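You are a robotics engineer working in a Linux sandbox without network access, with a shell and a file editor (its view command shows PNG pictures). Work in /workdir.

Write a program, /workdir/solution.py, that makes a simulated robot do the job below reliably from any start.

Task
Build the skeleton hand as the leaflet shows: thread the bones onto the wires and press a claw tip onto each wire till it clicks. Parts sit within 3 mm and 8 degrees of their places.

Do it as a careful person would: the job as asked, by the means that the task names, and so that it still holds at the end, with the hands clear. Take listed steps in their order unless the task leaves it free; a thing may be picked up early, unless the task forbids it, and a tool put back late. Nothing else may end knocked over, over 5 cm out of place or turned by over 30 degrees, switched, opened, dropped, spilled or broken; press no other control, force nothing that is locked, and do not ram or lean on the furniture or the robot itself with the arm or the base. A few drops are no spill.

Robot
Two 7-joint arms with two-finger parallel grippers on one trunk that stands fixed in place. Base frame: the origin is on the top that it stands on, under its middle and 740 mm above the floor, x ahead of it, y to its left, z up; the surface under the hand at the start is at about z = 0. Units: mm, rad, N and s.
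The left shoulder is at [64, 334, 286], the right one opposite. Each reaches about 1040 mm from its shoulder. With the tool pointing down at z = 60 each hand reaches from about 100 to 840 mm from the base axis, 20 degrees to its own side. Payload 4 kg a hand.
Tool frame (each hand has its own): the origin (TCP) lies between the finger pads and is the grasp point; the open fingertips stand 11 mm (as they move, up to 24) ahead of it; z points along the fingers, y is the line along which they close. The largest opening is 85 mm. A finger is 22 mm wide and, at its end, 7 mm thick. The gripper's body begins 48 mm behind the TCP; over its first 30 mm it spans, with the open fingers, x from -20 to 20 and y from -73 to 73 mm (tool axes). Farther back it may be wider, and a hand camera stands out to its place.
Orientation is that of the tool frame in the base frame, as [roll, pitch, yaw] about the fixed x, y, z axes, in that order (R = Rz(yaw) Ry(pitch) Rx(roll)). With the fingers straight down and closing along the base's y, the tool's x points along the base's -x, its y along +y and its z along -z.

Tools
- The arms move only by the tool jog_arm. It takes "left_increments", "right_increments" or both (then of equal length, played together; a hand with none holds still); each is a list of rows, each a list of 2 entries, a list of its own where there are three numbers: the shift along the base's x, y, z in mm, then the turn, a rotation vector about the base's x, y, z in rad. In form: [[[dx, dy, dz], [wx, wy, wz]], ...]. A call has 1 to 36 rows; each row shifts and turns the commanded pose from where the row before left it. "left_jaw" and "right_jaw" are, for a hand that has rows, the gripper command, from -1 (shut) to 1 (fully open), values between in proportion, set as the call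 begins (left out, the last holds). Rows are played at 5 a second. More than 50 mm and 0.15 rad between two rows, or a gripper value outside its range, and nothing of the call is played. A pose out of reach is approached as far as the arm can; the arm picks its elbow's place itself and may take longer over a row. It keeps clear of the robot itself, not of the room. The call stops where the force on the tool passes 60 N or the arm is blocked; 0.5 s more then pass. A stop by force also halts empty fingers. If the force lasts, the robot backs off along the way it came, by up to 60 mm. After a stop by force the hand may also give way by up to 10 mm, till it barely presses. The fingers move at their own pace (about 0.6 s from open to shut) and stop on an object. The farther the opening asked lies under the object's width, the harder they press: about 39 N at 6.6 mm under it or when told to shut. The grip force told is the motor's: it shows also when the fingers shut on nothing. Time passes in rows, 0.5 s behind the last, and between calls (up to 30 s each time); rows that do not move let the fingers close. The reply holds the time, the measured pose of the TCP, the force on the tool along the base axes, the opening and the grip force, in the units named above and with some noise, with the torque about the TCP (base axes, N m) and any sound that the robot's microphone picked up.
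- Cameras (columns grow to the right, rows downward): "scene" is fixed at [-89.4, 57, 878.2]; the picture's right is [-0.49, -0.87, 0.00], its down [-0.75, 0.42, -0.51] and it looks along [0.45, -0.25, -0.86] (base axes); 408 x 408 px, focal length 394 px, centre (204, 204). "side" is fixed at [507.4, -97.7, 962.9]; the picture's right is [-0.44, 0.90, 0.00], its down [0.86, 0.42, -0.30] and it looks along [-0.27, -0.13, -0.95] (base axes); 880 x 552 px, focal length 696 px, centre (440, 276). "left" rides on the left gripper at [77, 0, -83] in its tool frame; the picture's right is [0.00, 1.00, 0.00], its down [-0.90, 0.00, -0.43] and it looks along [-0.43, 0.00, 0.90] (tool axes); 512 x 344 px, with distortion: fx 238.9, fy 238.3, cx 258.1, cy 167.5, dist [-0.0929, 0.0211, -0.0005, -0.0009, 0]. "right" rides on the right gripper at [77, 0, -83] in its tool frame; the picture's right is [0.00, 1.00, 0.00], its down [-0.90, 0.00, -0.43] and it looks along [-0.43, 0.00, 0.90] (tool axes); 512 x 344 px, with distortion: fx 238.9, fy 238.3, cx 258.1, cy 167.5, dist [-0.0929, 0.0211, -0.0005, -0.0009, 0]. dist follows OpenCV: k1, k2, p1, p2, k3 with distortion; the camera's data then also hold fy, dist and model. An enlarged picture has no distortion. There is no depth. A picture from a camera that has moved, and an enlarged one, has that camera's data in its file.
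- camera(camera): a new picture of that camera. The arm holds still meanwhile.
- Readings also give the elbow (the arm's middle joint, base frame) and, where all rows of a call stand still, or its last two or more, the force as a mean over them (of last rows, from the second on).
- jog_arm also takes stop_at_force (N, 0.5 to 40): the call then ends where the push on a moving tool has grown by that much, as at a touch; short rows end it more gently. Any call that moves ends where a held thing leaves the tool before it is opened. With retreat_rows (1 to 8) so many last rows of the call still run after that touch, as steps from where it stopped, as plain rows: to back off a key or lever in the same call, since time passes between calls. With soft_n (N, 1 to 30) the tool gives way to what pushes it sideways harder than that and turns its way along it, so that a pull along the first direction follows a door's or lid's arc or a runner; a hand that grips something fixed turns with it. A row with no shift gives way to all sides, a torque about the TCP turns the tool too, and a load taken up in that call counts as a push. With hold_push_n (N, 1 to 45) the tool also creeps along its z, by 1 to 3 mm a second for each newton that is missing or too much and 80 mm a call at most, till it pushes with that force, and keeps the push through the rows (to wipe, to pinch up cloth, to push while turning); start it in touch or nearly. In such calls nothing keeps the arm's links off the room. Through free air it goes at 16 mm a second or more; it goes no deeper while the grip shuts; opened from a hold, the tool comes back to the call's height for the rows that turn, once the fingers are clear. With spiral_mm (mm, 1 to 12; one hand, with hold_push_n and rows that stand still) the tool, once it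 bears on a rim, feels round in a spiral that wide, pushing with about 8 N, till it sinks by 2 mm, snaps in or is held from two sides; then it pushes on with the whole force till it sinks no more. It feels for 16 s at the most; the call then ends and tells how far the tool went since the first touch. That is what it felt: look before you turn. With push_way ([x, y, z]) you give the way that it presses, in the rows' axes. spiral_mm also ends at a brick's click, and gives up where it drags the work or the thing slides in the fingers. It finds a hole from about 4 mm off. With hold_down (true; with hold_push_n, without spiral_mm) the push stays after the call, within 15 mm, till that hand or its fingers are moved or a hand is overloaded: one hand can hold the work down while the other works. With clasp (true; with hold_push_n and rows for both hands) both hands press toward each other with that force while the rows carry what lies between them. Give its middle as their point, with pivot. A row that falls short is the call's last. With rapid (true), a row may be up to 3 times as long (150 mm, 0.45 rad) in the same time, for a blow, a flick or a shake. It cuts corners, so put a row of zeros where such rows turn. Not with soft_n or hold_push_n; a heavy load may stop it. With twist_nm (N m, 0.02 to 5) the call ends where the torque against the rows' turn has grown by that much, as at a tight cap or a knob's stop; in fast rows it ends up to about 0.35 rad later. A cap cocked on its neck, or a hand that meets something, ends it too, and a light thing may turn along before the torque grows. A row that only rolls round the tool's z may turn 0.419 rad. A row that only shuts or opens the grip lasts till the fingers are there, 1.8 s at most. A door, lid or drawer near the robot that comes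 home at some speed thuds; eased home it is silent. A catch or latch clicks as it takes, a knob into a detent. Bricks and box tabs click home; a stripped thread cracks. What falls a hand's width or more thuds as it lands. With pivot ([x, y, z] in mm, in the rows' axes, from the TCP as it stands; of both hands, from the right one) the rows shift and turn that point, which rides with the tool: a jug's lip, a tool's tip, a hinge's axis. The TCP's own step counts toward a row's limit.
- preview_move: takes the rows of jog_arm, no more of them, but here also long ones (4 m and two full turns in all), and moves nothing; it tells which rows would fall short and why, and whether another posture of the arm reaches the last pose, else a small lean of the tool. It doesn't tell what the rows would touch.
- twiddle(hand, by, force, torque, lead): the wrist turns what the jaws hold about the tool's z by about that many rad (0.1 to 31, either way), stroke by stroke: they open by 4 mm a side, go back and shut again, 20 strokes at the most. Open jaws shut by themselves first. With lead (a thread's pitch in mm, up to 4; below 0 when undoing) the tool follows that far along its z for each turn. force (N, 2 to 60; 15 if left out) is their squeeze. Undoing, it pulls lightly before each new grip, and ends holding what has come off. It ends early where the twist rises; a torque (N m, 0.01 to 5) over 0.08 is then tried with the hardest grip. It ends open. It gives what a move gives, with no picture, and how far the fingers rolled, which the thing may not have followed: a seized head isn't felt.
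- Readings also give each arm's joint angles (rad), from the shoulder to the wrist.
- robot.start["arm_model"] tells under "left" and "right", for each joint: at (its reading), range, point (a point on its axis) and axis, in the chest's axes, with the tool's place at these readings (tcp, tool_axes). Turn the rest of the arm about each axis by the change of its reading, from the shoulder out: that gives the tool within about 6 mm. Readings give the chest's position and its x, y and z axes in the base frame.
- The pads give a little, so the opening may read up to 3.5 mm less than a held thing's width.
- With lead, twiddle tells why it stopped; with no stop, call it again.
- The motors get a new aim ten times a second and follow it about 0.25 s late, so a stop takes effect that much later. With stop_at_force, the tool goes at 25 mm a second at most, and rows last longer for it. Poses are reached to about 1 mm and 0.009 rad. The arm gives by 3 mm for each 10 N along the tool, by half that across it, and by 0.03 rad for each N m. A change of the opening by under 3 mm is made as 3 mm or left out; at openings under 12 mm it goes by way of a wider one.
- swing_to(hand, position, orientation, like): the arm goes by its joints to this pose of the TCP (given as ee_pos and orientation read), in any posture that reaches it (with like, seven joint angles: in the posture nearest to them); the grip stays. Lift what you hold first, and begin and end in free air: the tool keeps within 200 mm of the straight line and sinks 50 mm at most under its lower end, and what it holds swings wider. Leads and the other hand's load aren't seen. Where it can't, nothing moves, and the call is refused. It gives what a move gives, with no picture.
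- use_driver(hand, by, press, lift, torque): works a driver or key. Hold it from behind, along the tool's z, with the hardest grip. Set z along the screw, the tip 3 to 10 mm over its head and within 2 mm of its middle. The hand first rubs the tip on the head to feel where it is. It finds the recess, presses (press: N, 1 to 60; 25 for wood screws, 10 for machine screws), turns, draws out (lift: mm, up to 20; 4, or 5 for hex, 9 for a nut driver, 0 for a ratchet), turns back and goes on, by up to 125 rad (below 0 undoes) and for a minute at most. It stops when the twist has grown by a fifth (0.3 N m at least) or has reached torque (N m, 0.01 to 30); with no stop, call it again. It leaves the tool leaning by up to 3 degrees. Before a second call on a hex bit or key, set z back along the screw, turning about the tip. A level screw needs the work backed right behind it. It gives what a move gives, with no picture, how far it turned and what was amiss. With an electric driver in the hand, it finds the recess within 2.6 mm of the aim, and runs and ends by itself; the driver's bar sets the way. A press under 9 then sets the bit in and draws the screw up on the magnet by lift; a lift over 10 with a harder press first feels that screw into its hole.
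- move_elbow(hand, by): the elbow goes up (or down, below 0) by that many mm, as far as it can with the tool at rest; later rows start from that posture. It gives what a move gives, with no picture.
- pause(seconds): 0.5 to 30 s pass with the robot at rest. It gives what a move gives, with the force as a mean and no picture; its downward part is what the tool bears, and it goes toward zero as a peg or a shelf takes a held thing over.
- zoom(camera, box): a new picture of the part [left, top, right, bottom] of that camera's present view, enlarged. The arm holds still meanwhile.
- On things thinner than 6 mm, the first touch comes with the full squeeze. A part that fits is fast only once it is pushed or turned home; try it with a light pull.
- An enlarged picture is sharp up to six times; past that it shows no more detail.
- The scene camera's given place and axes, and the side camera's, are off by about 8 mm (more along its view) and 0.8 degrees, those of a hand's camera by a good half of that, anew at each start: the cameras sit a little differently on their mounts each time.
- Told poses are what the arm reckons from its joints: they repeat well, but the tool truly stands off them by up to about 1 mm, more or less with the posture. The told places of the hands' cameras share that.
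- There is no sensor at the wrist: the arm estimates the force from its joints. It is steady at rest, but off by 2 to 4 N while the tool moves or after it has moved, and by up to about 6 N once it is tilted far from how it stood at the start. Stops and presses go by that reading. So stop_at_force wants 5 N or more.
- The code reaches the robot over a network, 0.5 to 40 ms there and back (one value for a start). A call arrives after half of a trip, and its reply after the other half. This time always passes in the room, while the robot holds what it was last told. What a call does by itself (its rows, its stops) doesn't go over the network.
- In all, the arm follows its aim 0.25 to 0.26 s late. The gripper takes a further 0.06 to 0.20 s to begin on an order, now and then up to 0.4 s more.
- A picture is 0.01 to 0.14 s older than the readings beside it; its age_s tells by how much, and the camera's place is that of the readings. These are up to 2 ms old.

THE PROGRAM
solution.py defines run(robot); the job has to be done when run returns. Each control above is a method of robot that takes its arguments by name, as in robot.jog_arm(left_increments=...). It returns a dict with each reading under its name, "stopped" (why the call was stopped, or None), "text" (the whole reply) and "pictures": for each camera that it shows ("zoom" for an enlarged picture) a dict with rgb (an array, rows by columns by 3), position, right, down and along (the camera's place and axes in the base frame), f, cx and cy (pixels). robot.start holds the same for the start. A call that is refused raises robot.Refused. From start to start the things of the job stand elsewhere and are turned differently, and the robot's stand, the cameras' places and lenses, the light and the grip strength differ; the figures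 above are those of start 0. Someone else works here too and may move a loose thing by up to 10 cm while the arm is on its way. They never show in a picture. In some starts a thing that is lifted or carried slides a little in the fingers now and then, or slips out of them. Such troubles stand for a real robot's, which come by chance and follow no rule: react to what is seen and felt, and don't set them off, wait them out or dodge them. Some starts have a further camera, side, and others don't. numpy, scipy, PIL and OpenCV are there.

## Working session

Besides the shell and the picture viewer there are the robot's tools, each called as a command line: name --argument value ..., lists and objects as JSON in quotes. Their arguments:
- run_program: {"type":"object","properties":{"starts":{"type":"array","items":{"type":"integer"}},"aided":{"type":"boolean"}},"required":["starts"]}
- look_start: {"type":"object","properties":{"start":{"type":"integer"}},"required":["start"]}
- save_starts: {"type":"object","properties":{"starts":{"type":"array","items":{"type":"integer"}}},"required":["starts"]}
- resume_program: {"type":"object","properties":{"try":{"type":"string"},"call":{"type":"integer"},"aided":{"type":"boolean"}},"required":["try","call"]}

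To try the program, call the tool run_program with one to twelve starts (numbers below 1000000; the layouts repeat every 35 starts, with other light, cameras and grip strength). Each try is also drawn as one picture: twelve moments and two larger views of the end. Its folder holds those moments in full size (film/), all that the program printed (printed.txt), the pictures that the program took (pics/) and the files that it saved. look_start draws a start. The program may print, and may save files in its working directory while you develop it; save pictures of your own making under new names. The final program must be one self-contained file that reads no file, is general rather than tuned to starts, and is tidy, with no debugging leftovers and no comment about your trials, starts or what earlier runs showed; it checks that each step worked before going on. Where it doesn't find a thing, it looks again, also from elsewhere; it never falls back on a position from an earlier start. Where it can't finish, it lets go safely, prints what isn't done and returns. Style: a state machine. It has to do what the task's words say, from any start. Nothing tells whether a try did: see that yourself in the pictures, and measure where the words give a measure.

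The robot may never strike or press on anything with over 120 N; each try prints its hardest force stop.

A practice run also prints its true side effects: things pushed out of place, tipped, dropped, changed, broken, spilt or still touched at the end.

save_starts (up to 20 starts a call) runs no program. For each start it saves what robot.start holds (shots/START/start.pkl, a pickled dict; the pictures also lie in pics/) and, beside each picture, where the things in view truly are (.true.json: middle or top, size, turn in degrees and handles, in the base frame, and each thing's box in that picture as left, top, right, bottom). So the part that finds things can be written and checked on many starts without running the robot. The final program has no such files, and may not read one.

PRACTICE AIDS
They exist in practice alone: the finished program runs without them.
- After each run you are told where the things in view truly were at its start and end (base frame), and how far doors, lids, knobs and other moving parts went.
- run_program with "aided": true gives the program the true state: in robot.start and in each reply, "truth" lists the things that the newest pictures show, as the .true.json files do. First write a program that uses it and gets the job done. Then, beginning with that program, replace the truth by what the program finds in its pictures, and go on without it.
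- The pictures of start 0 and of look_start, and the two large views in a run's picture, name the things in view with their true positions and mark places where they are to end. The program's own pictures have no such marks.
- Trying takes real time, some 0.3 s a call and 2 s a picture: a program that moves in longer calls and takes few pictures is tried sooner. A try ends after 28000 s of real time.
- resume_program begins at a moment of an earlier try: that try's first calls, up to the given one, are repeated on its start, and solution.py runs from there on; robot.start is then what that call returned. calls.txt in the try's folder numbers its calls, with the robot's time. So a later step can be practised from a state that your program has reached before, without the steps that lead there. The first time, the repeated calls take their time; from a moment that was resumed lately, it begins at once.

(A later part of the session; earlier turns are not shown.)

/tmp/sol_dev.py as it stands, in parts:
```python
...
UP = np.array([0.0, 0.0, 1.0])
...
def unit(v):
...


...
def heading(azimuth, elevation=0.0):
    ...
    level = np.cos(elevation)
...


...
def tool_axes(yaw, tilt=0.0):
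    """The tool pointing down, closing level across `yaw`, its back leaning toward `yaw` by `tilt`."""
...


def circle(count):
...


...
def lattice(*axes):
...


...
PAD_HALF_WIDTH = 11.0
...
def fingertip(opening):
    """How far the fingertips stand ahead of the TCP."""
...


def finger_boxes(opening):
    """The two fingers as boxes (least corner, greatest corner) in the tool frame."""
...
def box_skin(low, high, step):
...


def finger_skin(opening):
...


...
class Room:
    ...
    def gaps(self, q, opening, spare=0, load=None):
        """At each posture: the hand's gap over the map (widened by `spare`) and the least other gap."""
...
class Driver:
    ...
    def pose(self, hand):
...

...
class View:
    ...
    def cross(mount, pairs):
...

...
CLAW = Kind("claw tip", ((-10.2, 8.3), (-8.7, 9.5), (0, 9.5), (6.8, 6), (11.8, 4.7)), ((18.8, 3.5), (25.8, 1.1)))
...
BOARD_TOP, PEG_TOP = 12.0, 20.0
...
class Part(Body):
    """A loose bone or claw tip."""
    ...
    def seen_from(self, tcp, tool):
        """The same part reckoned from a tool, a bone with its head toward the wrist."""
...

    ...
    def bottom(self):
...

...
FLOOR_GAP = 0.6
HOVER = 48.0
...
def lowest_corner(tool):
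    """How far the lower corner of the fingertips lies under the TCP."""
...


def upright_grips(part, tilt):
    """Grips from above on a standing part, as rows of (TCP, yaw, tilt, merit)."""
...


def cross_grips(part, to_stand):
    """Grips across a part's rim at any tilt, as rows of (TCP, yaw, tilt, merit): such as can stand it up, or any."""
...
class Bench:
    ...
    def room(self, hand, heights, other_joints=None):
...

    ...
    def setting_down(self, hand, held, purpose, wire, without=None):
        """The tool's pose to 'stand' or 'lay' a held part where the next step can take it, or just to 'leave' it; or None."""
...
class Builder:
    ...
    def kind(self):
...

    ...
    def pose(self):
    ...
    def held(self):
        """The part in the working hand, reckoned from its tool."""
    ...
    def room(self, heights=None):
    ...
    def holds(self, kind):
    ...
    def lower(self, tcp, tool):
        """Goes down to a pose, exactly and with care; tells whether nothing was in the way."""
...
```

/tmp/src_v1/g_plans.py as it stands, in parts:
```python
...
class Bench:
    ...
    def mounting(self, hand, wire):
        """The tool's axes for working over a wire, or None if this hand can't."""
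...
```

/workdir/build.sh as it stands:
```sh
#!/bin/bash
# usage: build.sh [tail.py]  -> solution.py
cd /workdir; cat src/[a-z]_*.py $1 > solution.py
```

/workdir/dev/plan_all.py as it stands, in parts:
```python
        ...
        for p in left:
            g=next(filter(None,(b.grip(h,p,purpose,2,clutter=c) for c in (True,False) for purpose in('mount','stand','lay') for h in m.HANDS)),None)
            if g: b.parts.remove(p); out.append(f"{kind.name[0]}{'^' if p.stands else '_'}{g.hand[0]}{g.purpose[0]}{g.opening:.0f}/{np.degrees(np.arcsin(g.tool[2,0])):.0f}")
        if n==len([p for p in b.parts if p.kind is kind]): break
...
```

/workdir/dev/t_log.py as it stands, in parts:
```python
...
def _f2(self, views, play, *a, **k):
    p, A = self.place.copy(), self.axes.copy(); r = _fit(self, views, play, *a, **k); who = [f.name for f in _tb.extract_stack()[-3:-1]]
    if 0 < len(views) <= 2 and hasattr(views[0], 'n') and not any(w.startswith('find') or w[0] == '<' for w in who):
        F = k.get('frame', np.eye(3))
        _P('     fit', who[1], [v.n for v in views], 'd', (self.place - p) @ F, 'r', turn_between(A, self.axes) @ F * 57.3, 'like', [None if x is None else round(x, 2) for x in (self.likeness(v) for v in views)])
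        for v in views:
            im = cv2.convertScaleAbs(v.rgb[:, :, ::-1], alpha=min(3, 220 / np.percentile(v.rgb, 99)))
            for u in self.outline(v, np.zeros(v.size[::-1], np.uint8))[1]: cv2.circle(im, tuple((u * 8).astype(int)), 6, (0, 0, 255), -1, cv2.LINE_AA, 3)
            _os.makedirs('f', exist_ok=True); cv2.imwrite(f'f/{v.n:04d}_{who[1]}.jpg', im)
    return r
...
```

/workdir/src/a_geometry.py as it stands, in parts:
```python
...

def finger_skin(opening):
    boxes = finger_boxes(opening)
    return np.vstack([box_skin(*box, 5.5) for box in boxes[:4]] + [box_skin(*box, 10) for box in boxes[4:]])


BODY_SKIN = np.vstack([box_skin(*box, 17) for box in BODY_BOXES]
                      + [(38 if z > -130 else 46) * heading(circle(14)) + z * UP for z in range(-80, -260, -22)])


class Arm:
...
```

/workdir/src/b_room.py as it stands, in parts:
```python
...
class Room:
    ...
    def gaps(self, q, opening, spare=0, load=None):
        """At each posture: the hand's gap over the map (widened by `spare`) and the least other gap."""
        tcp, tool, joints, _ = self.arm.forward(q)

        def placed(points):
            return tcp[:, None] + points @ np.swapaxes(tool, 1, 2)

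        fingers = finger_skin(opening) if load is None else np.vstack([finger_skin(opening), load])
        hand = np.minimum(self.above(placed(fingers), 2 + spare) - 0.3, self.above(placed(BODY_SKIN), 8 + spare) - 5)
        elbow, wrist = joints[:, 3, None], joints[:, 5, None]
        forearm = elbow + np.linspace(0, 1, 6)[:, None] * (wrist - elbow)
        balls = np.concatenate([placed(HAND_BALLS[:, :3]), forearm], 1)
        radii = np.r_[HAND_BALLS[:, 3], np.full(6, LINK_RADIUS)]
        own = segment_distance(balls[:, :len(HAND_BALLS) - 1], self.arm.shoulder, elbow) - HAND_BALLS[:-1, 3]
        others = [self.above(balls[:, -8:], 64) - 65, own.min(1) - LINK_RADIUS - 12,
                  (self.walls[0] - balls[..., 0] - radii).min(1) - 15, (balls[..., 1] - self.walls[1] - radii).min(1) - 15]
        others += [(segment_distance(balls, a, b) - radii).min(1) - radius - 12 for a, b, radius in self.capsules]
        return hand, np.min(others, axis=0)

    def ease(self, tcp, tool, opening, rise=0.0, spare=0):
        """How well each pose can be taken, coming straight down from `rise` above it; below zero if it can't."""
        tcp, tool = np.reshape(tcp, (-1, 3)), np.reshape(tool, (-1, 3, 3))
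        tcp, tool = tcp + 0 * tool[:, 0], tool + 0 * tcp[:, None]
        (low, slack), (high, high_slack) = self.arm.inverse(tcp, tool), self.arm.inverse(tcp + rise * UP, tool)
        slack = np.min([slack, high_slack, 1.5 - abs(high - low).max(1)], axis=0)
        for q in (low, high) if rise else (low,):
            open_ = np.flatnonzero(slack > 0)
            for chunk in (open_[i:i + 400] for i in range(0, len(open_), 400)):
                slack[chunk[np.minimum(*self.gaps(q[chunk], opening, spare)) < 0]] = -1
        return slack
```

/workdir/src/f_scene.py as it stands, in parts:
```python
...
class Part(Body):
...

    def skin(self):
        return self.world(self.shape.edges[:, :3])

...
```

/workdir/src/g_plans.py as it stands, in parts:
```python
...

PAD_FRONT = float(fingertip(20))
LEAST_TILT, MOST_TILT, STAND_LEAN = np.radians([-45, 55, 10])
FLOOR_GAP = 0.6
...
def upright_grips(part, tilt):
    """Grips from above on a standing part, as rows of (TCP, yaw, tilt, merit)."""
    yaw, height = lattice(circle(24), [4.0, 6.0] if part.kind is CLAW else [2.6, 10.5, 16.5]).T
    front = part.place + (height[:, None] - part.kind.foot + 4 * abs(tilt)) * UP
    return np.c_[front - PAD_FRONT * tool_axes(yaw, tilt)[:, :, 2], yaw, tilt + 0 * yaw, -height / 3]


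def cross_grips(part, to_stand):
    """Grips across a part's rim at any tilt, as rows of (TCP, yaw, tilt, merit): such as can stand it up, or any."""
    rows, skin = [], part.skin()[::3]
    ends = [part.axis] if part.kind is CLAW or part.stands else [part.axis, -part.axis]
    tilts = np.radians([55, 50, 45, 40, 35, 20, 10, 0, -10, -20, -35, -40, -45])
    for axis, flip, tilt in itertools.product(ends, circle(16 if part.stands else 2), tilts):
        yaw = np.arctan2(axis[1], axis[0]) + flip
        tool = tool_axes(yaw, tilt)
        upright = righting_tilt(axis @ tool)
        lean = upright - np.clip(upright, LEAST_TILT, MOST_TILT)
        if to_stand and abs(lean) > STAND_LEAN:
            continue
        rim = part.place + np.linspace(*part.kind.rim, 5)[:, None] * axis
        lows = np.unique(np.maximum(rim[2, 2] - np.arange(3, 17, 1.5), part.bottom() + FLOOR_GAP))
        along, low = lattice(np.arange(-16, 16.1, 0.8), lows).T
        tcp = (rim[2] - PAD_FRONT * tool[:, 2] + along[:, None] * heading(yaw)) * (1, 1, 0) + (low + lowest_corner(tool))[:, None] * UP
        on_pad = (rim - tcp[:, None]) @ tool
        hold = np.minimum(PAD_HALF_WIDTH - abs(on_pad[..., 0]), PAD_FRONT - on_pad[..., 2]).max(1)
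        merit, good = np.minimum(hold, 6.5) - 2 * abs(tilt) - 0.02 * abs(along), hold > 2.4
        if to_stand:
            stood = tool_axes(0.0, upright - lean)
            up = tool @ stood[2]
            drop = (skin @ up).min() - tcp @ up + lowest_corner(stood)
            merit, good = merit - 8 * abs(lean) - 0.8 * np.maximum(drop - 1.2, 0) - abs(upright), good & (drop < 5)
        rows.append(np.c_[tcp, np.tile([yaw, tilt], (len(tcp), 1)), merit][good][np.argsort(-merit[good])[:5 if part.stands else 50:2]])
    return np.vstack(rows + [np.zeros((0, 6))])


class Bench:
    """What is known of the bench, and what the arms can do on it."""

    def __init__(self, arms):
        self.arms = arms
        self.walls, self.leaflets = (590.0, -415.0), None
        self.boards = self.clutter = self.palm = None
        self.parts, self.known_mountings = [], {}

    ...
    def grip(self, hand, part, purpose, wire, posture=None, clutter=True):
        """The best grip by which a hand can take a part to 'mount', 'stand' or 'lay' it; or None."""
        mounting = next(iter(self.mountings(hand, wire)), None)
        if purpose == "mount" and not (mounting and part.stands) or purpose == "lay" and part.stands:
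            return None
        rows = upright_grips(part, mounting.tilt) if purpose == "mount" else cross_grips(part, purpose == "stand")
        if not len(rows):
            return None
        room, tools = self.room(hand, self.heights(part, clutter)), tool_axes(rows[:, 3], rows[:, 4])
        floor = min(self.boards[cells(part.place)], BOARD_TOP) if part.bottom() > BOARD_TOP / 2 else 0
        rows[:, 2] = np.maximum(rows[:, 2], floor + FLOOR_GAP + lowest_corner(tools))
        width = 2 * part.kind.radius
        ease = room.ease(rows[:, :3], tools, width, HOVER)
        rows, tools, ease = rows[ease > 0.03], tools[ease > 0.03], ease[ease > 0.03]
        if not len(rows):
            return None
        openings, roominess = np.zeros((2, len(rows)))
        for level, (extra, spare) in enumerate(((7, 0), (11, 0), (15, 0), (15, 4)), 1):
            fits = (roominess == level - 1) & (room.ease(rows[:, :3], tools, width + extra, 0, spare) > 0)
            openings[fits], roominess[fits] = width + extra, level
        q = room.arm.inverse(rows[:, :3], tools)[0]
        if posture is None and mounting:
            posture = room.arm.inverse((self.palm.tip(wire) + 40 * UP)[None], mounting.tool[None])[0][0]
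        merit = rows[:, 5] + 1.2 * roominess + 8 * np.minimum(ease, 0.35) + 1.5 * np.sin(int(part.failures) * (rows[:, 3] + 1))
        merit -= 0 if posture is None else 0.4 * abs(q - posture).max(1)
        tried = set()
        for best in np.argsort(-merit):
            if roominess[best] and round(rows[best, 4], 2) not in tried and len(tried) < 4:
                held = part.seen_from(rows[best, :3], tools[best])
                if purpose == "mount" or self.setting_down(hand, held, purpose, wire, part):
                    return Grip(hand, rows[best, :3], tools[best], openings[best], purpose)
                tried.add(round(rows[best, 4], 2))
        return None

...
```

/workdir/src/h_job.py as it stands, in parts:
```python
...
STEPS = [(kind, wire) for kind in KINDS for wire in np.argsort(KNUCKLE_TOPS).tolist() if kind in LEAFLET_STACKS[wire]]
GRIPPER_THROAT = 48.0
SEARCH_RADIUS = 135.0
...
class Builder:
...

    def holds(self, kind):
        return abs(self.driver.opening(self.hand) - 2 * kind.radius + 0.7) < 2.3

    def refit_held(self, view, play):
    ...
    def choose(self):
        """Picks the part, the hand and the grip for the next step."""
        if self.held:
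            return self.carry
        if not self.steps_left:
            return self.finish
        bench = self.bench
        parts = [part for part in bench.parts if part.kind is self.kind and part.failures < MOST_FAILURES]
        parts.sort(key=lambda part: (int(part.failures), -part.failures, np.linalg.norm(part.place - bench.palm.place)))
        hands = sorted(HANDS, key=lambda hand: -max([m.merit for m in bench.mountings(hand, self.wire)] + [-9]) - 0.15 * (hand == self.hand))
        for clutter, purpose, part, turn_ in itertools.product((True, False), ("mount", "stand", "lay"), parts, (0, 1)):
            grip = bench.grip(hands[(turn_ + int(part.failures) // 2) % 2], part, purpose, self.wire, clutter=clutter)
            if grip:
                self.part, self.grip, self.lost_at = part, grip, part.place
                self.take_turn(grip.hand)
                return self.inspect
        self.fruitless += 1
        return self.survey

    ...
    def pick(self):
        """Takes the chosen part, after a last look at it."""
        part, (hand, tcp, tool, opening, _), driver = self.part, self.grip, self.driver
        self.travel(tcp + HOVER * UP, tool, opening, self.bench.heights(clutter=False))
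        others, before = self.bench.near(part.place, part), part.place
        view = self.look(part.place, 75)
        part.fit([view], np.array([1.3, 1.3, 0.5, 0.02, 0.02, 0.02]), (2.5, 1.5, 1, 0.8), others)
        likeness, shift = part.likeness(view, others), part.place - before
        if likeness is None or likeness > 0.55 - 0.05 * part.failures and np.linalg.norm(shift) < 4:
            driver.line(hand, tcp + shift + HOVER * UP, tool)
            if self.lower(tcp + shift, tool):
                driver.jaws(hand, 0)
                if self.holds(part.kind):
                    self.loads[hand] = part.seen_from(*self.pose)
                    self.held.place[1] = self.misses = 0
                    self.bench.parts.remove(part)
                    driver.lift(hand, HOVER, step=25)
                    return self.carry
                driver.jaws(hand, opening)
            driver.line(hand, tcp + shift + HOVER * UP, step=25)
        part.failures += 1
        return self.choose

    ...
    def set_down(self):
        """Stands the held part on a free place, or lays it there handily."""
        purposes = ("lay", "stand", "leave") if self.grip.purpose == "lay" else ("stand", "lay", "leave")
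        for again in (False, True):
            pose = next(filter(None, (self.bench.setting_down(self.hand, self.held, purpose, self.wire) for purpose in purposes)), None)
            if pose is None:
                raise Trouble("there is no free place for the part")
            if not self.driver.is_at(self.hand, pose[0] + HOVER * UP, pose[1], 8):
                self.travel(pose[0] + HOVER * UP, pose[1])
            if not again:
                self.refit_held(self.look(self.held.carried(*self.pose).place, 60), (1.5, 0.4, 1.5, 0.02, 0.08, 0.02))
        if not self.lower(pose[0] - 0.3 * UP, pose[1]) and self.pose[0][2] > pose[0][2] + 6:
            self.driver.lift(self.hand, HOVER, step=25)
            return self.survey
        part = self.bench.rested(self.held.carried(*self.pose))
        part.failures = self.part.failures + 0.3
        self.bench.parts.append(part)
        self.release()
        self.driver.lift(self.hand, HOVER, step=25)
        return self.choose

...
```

View /workdir/v/a.png

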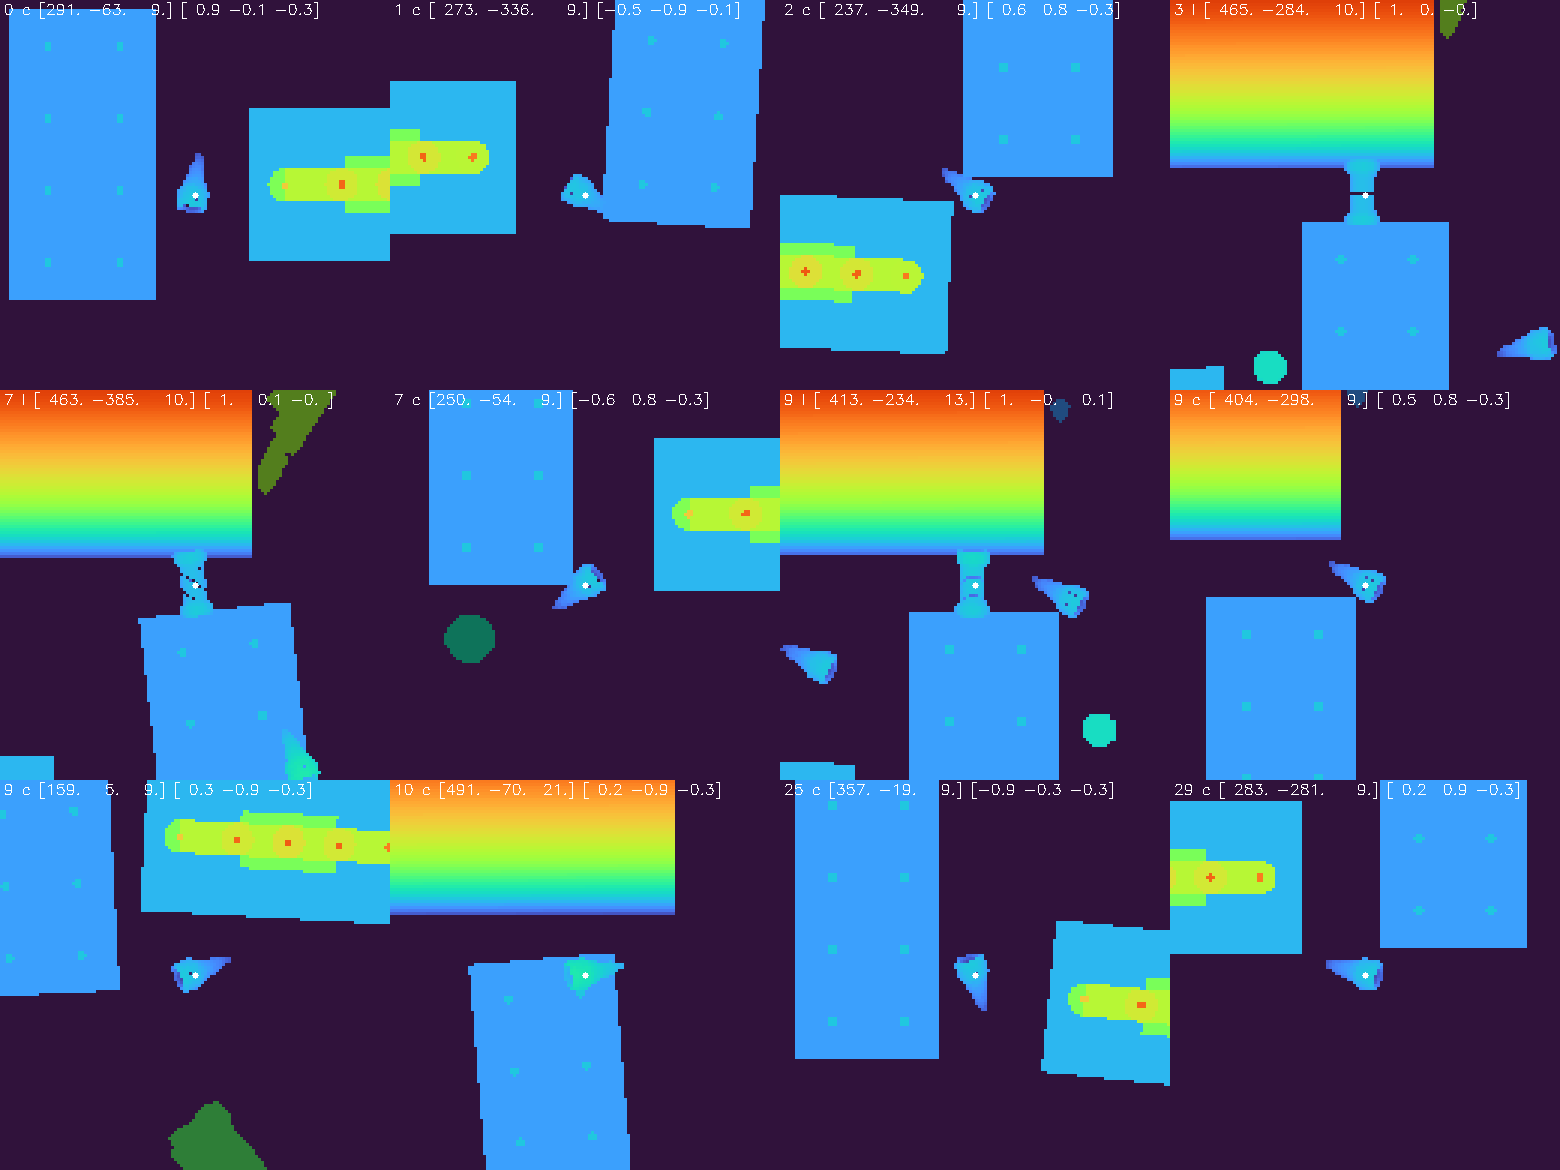

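```bash
cd /workdir; cat > /tmp/e2.py <<'EOF'
from dev.ed import ed
ed('a', '''def finger_skin(opening):
    boxes = finger_boxes(opening)
    return np.vstack([box_skin(*box, 5.5) for box in boxes[:4]] + [box_skin(*box, 10) for box in boxes[4:]])


''', '''def finger_skin(opening):
    """Points on the fingers, for one opening or for each of several."""
    opening = np.asarray(opening, float)[..., None, None]
    return FINGER_SKIN + (opening - 20) / 2 * np.sign(FINGER_SKIN) * (0, 1, 0) + (fingertip(opening) - PAD_FRONT) * UP


PAD_FRONT = float(fingertip(20))
FINGER_SKIN = np.vstack([box_skin(*box, 5.5 if i < 4 else 10) for i, box in enumerate(finger_boxes(20))])
''')
ed('b', '''        fingers = finger_skin(opening) if load is None else np.vstack([finger_skin(opening), load])
''', '''        fingers = finger_skin(opening) if load is None else np.vstack([finger_skin(opening), load])
''', '''        for q in (low, high) if rise else (low,):
''', '''        opening = np.broadcast_to(opening, slack.shape)
        for q in (low, high) if rise else (low,):
''', 'self.gaps(q[chunk], opening, spare)', 'self.gaps(q[chunk], opening[chunk], spare)')
ed('f', '''    def skin(self):''', '''    def gripped(self, tcp, tool):
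        """The same part reckoned from a tool, once its jaws have centred it and turned it square."""
        axis, level = self.axes[:, 2], np.cross(tool[:, 1], UP)
        square = level * np.sign(axis @ level) * np.hypot(*axis[:2]) + axis[2] * UP
        return Part(self.kind, self.place - tool[:, 1] * ((self.place - tcp) @ tool[:, 1]), unit(square)).seen_from(tcp, tool)

    def skin(self):''')
ed('g', '''PAD_FRONT = float(fingertip(20))
''', '',
'''class Bench:''', '''def shifting_grips(part):
    """Grips that only serve to take a part out of a tight place: askew, high up, or at a bone's shaft."""
    rows, skin = [], part.skin()[::2]
    stations = np.linspace(*part.kind.rim, 3) if part.kind is CLAW else np.linspace(-1, 1, 7) * part.kind.rim[0]
    stations = part.place + stations[:, None] * part.axis
    lows = part.bottom() + np.array([FLOOR_GAP, 4, 8, BOARD_TOP + 0.4])
    skews, tilts = np.radians([0, 15, -15, 30, -30, 45, -45]), np.radians([0, 12, -12, 28, -28])
    for flip, skew, tilt in itertools.product(circle(2), skews, tilts):
        yaw = np.arctan2(part.axis[1], part.axis[0]) + flip + skew
        tool = tool_axes(yaw, tilt)
        station, along, low = lattice(range(len(stations)), np.arange(-9, 10, 3.0), lows).T
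        middle = stations[station.astype(int)]
        tcp = (middle - PAD_FRONT * tool[:, 2] + along[:, None] * heading(yaw)) * (1, 1, 0) + (low + lowest_corner(tool))[:, None] * UP
        on_pad, between = (stations - tcp[:, None]) @ tool, (skin - tcp[:, None]) @ tool
        hold = np.minimum(PAD_HALF_WIDTH - 4.5 - abs(on_pad[..., 0]), PAD_FRONT - on_pad[..., 2]).max(1)
        across = np.where(abs(between[..., 0]) < PAD_HALF_WIDTH + 3 + 20 * abs(tilt), between[..., 1], 0)
        tcp += (across.max(1) + across.min(1))[:, None] / 2 * tool[:, 1]
        merit = 1.5 * np.minimum(hold, 3) - 6 * abs(skew) - 3 * abs(tilt) - 0.15 * abs(along)
        rows.append(np.c_[tcp, np.tile([yaw, tilt], (len(tcp), 1)), merit, np.ptp(across, axis=1)][hold > -2.3])
    return np.vstack(rows)


class Bench:''',
'''    return np.c_[front - PAD_FRONT * tool_axes(yaw, tilt)[:, :, 2], yaw, tilt + 0 * yaw, -height / 3]''',
'''    return np.c_[front - PAD_FRONT * tool_axes(yaw, tilt)[:, :, 2], yaw, tilt + 0 * yaw, -height / 3, 2 * part.kind.radius + 0 * yaw]''',
'''        rows.append(np.c_[tcp, np.tile([yaw, tilt], (len(tcp), 1)), merit][good][np.argsort(-merit[good])[:5 if part.stands else 50:2]])
    return np.vstack(rows + [np.zeros((0, 6))])''',
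'''        grips = np.c_[tcp, np.tile([yaw, tilt], (len(tcp), 1)), merit, np.full(len(tcp), 2 * part.kind.radius)][good]
        rows.append(grips[np.argsort(-merit[good])[:5 if part.stands else 50:2]])
    return np.vstack(rows + [np.zeros((0, 7))])''',
'''        """The best grip by which a hand can take a part to 'mount', 'stand' or 'lay' it; or None."""''',
'''        """The best grip by which a hand can take a part to 'mount', 'stand', 'lay' or 'shift' it; or None."""''',
'''purpose == "lay" and part.stands:
            return None
        rows = upright_grips(part, mounting.tilt) if purpose == "mount" else cross_grips(part, purpose == "stand")
''', '''purpose in ("lay", "shift") and part.stands:
            return None
        rows = (upright_grips(part, mounting.tilt) if purpose == "mount" else
                shifting_grips(part) if purpose == "shift" else cross_grips(part, purpose == "stand"))
''',
'''        width = 2 * part.kind.radius
        ease = room.ease(rows[:, :3], tools, width, HOVER)
''', '''        ease = room.ease(rows[:, :3], tools, 2 * part.kind.radius, HOVER)
''',
'''            fits = (roominess == level - 1) & (room.ease(rows[:, :3], tools, width + extra, 0, spare) > 0)
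            openings[fits], roominess[fits] = width + extra, level
''', '''            fits = np.flatnonzero(roominess == level - 1)
            fits = fits[room.ease(rows[fits, :3], tools[fits], rows[fits, 6] + extra, 0, spare) > 0] if len(fits) else fits
            openings[fits], roominess[fits] = rows[fits, 6] + extra, level
''',
'''                held = part.seen_from(rows[best, :3], tools[best])
                if purpose == "mount" or self.setting_down(hand, held, purpose, wire, part):''',
'''                held = part.gripped(rows[best, :3], tools[best])
                if purpose == "mount" or self.setting_down(hand, held, purpose.replace("shift", "lay"), wire, part):''')
ed('h', '''    def holds(self, kind):
        return abs(self.driver.opening(self.hand) - 2 * kind.radius + 0.7) < 2.3
''', '''    def holds(self, kind):
        return abs(self.driver.opening(self.hand) - 2 * kind.radius + 0.7) < (10 if self.grip.purpose == "shift" else 2.3)
''', '''        for clutter, purpose, part, turn_ in itertools.product((True, False), ("mount", "stand", "lay"), parts, (0, 1)):
            grip = bench.grip(hands[(turn_ + int(part.failures) // 2) % 2], part, purpose, self.wire, clutter=clutter)''',
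'''        for clutter, purpose, part, rank in itertools.product((True, False), PURPOSES, parts, (0, 1)):
            grip = bench.grip(hands[(rank + int(part.failures) // 2) % 2], part, purpose, self.wire, clutter=clutter)''',
'''                    self.loads[hand] = part.seen_from(*self.pose)
                    self.held.place[1] = self.misses = 0
''', '''                    self.loads[hand], self.misses = part.gripped(*self.pose), 0
''', '''if self.grip.purpose == "lay" else ("stand", "lay", "leave")''', '''if self.grip.purpose in ("lay", "shift") else ("stand", "lay", "leave")''',
'''GRIPPER_THROAT = 48.0''', '''PURPOSES = ("mount", "stand", "lay", "shift")
GRIPPER_THROAT = 48.0''')
EOF
./py /tmp/e2.py; ./build.sh
sed -i "s/for purpose in('mount','stand','lay')/for purpose in m.PURPOSES/; s/{g.purpose\[0\]}/{g.purpose[:2].upper() if g.purpose=='shift' else g.purpose[0]}/" dev/plan_all.py
sed -i "s/if g: b.parts.remove(p);/if g and g.purpose=='shift': print('   shift',s,p.place,'skew %.0f'%np.degrees(np.arcsin(p.axis@g.tool[:,1])),'low %.1f'%(g.tcp[2]-m.lowest_corner(g.tool)),'tilt %.0f'%np.degrees(np.arcsin(g.tool[2,0])),'open %.0f'%g.opening,'held',p.gripped(g.tcp,g.tool).place)\n            if g: b.parts.remove(p);/" dev/plan_all.py
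./py dev/plan_all.py 0 1 2 3 7 9 10 25 29
```

```text
   shift 0 [ 492.96 -477.18    9.12] skew 14 low 4.0 tilt 12 open 36 held [ 0.59  0.   21.55]
   shift 0 [291.2  -62.95   9.13] skew 0 low 8.0 tilt -12 open 26 held [-3.85 -0.   26.32]
0 l^lm36/0 l^rm36/0 l^rm36/0 l^lm36/0 l^rm36/0 s^rm36/0 s^rm36/0 s^lm36/0 s^rs36/-35 c_rl34/0 c_rl34/-35 c_rSH36/12 c_rl34/0 c_rSH26/-12 4s
   shift 1 [ 273.03 -336.07    9.48] skew 45 low 0.6 tilt -28 open 47 held [ 6.33 -0.   16.75]
1 l_ls36/-45 l_rs36/-35 l^rm36/0 l^rm36/0 l^lm36/0 s^rs36/-20 s^rm36/0 s^rm36/0 s^lm36/0 c_rl34/-40 c_rs34/-45 c_rSH47/-28 c_rl26/0 c_ls34/-45 3s
   shift 2 [ 237.29 -348.99    9.11] skew -14 low 12.4 tilt 0 open 35 held [-8.08  0.   27.61]
2 l^rm36/-11 l^rm36/-11 l^rm36/-11 l^rm36/-11 l^rm36/-11 s^rm36/-11 s^rm36/-11 s^rm36/-11 s^rm36/-11 c_rl34/-10 c_rl34/-10 c_rl34/-10 c_rs26/-45 c_lSH35/0 2s
   shift 3 [ 465.15 -284.35   10.49] skew 15 low 4.0 tilt -28 open 45 held [ 3.93 -0.   20.73]
3 l^rm36/0 l^rm36/0 l_rSH45/-28 l^rm36/0 l^rm36/0 s^rm36/0 s^rm36/0 s^rm36/0 s^rm36/0 c_rl34/-20 2s
   shift 7 [ 462.75 -385.03   10.5 ] skew 0 low 8.0 tilt 0 open 33 held [ 0.    0.   21.82]
   shift 7 [250.3  -53.99   9.13] skew -29 low 4.0 tilt -12 open 37 held [ 9.43  0.   19.41]
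7 l^rm36/0 l^rm36/0 l_rSH33/0 l^rm36/0 l^rm36/0 s^lm36/0 s^lm36/0 s^rm36/0 s^rm36/0 c_rl34/-10 c_rl26/-10 c_rl34/-10 c_rSH37/-12 c_rl34/-20 3s
   shift 9 [ 413.14 -234.41   12.7 ] skew 0 low 8.0 tilt 0 open 33 held [ 0.    0.   19.61]
   shift 9 [ 403.52 -297.56    9.13] skew -14 low 4.0 tilt -28 open 35 held [-6.2  -0.   27.65]
   shift 9 [159.26   5.37   9.12] skew 14 low 4.0 tilt -28 open 36 held [-3.54 -0.   26.25]
9 l_rSH33/0 l^rm36/0 l^rm36/0 l^lm36/0 l^rm36/0 s^rs36/-40 s^rm36/0 s^rm36/0 s^lm36/0 c_rl34/0 c_rl34/-10 c_rSH35/-28 c_rl34/0 c_rSH36/-28 4s
   shift 10 [248.64 414.61   9.12] skew 43 low 8.0 tilt 12 open 41 held [11.41 -0.   27.94]
   shift 10 [491.09 -69.51  21.13] skew 0 low 20.0 tilt -12 open 34 held [-3.85  0.   26.32]
10 l^rs36/10 l^rm36/0 l^rm36/0 l^rm36/0 l^rm36/0 s^rm36/0 s^rm36/0 s^rm36/0 s^rm36/0 c_rl34/0 c_rs34/-45 c_rSH41/12 c_rSH34/-12 c_rl34/-20 3s
   shift 25 [357.   -18.93   9.12] skew 0 low 12.4 tilt 0 open 34 held [-8.36  0.   27.6 ]
25 l^rs36/-20 l^rm36/0 l^rm36/0 l^rm36/0 l^rm36/0 s^lm36/0 s^rm36/0 s_rs36/-35 s^rm36/0 c_rs34/-45 c_rs34/-45 c_rs34/55 c_rs34/-45 c_rSH34/0 3s
   shift 29 [ 283.36 -280.6     9.11] skew -43 low 0.6 tilt -28 open 46 held [-1.57  0.   21.37]
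29 l^rm36/0 l^rm36/0 l^lm36/0 l^rs36/-20 l_rl36/0 s_rs36/-35 s^rm36/0 s^rm36/0 s^rm36/0 c_rSH46/-28 c_ll34/0 c_ll34/0 c_rl34/-10 c_rl34/-10 3s
```

```bash
cd /workdir; cat > /tmp/e3.py <<'EOF'
from dev.ed import ed
ed('h', '''        if not self.lower(pose[0] - 0.3 * UP, pose[1]) and self.pose[0][2] > pose[0][2] + 6:
            self.driver.lift''', '''        if not self.lower(pose[0] - 0.3 * UP, pose[1]) and self.pose[0][2] > pose[0][2] + 6 and not self.misses:
            self.misses += 1
            self.driver.lift''')
EOF
./py /tmp/e3.py; echo '{}' > dev/opt.json; sed -i "s/who = \[f.name for f in _tb.extract_stack()\[-3:-1\]\]/who = [f.name for f in _tb.extract_stack()[-3:-1]]; who = who[::-1] if who[1] == 'refind' else who/" dev/t_log.py; ./build.sh dev/t_log.py; ./py -c "import solution"; df -h /workdir | tail -1; du -sh runs
```

```text
/dev/vda        252G  3.5G   78G   5% /
1.8G	runs
Traceback (most recent call last):
  File "<string>", line 1, in <module>
    import solution
  File "/workdir/solution.py", line 1844, in <module>
    _OPT = _js.load(open('/workdir/dev/opt.json')); _S = int(_os.getcwd().split('start')[-1].split('_')[0])
                                                         ~~~^^^^^^^^^^^^^^^^^^^^^^^^^^^^^^^^^^^^^^^^^^^^^^^
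ValueError: invalid literal for int() with base 10: '/workdir'
```

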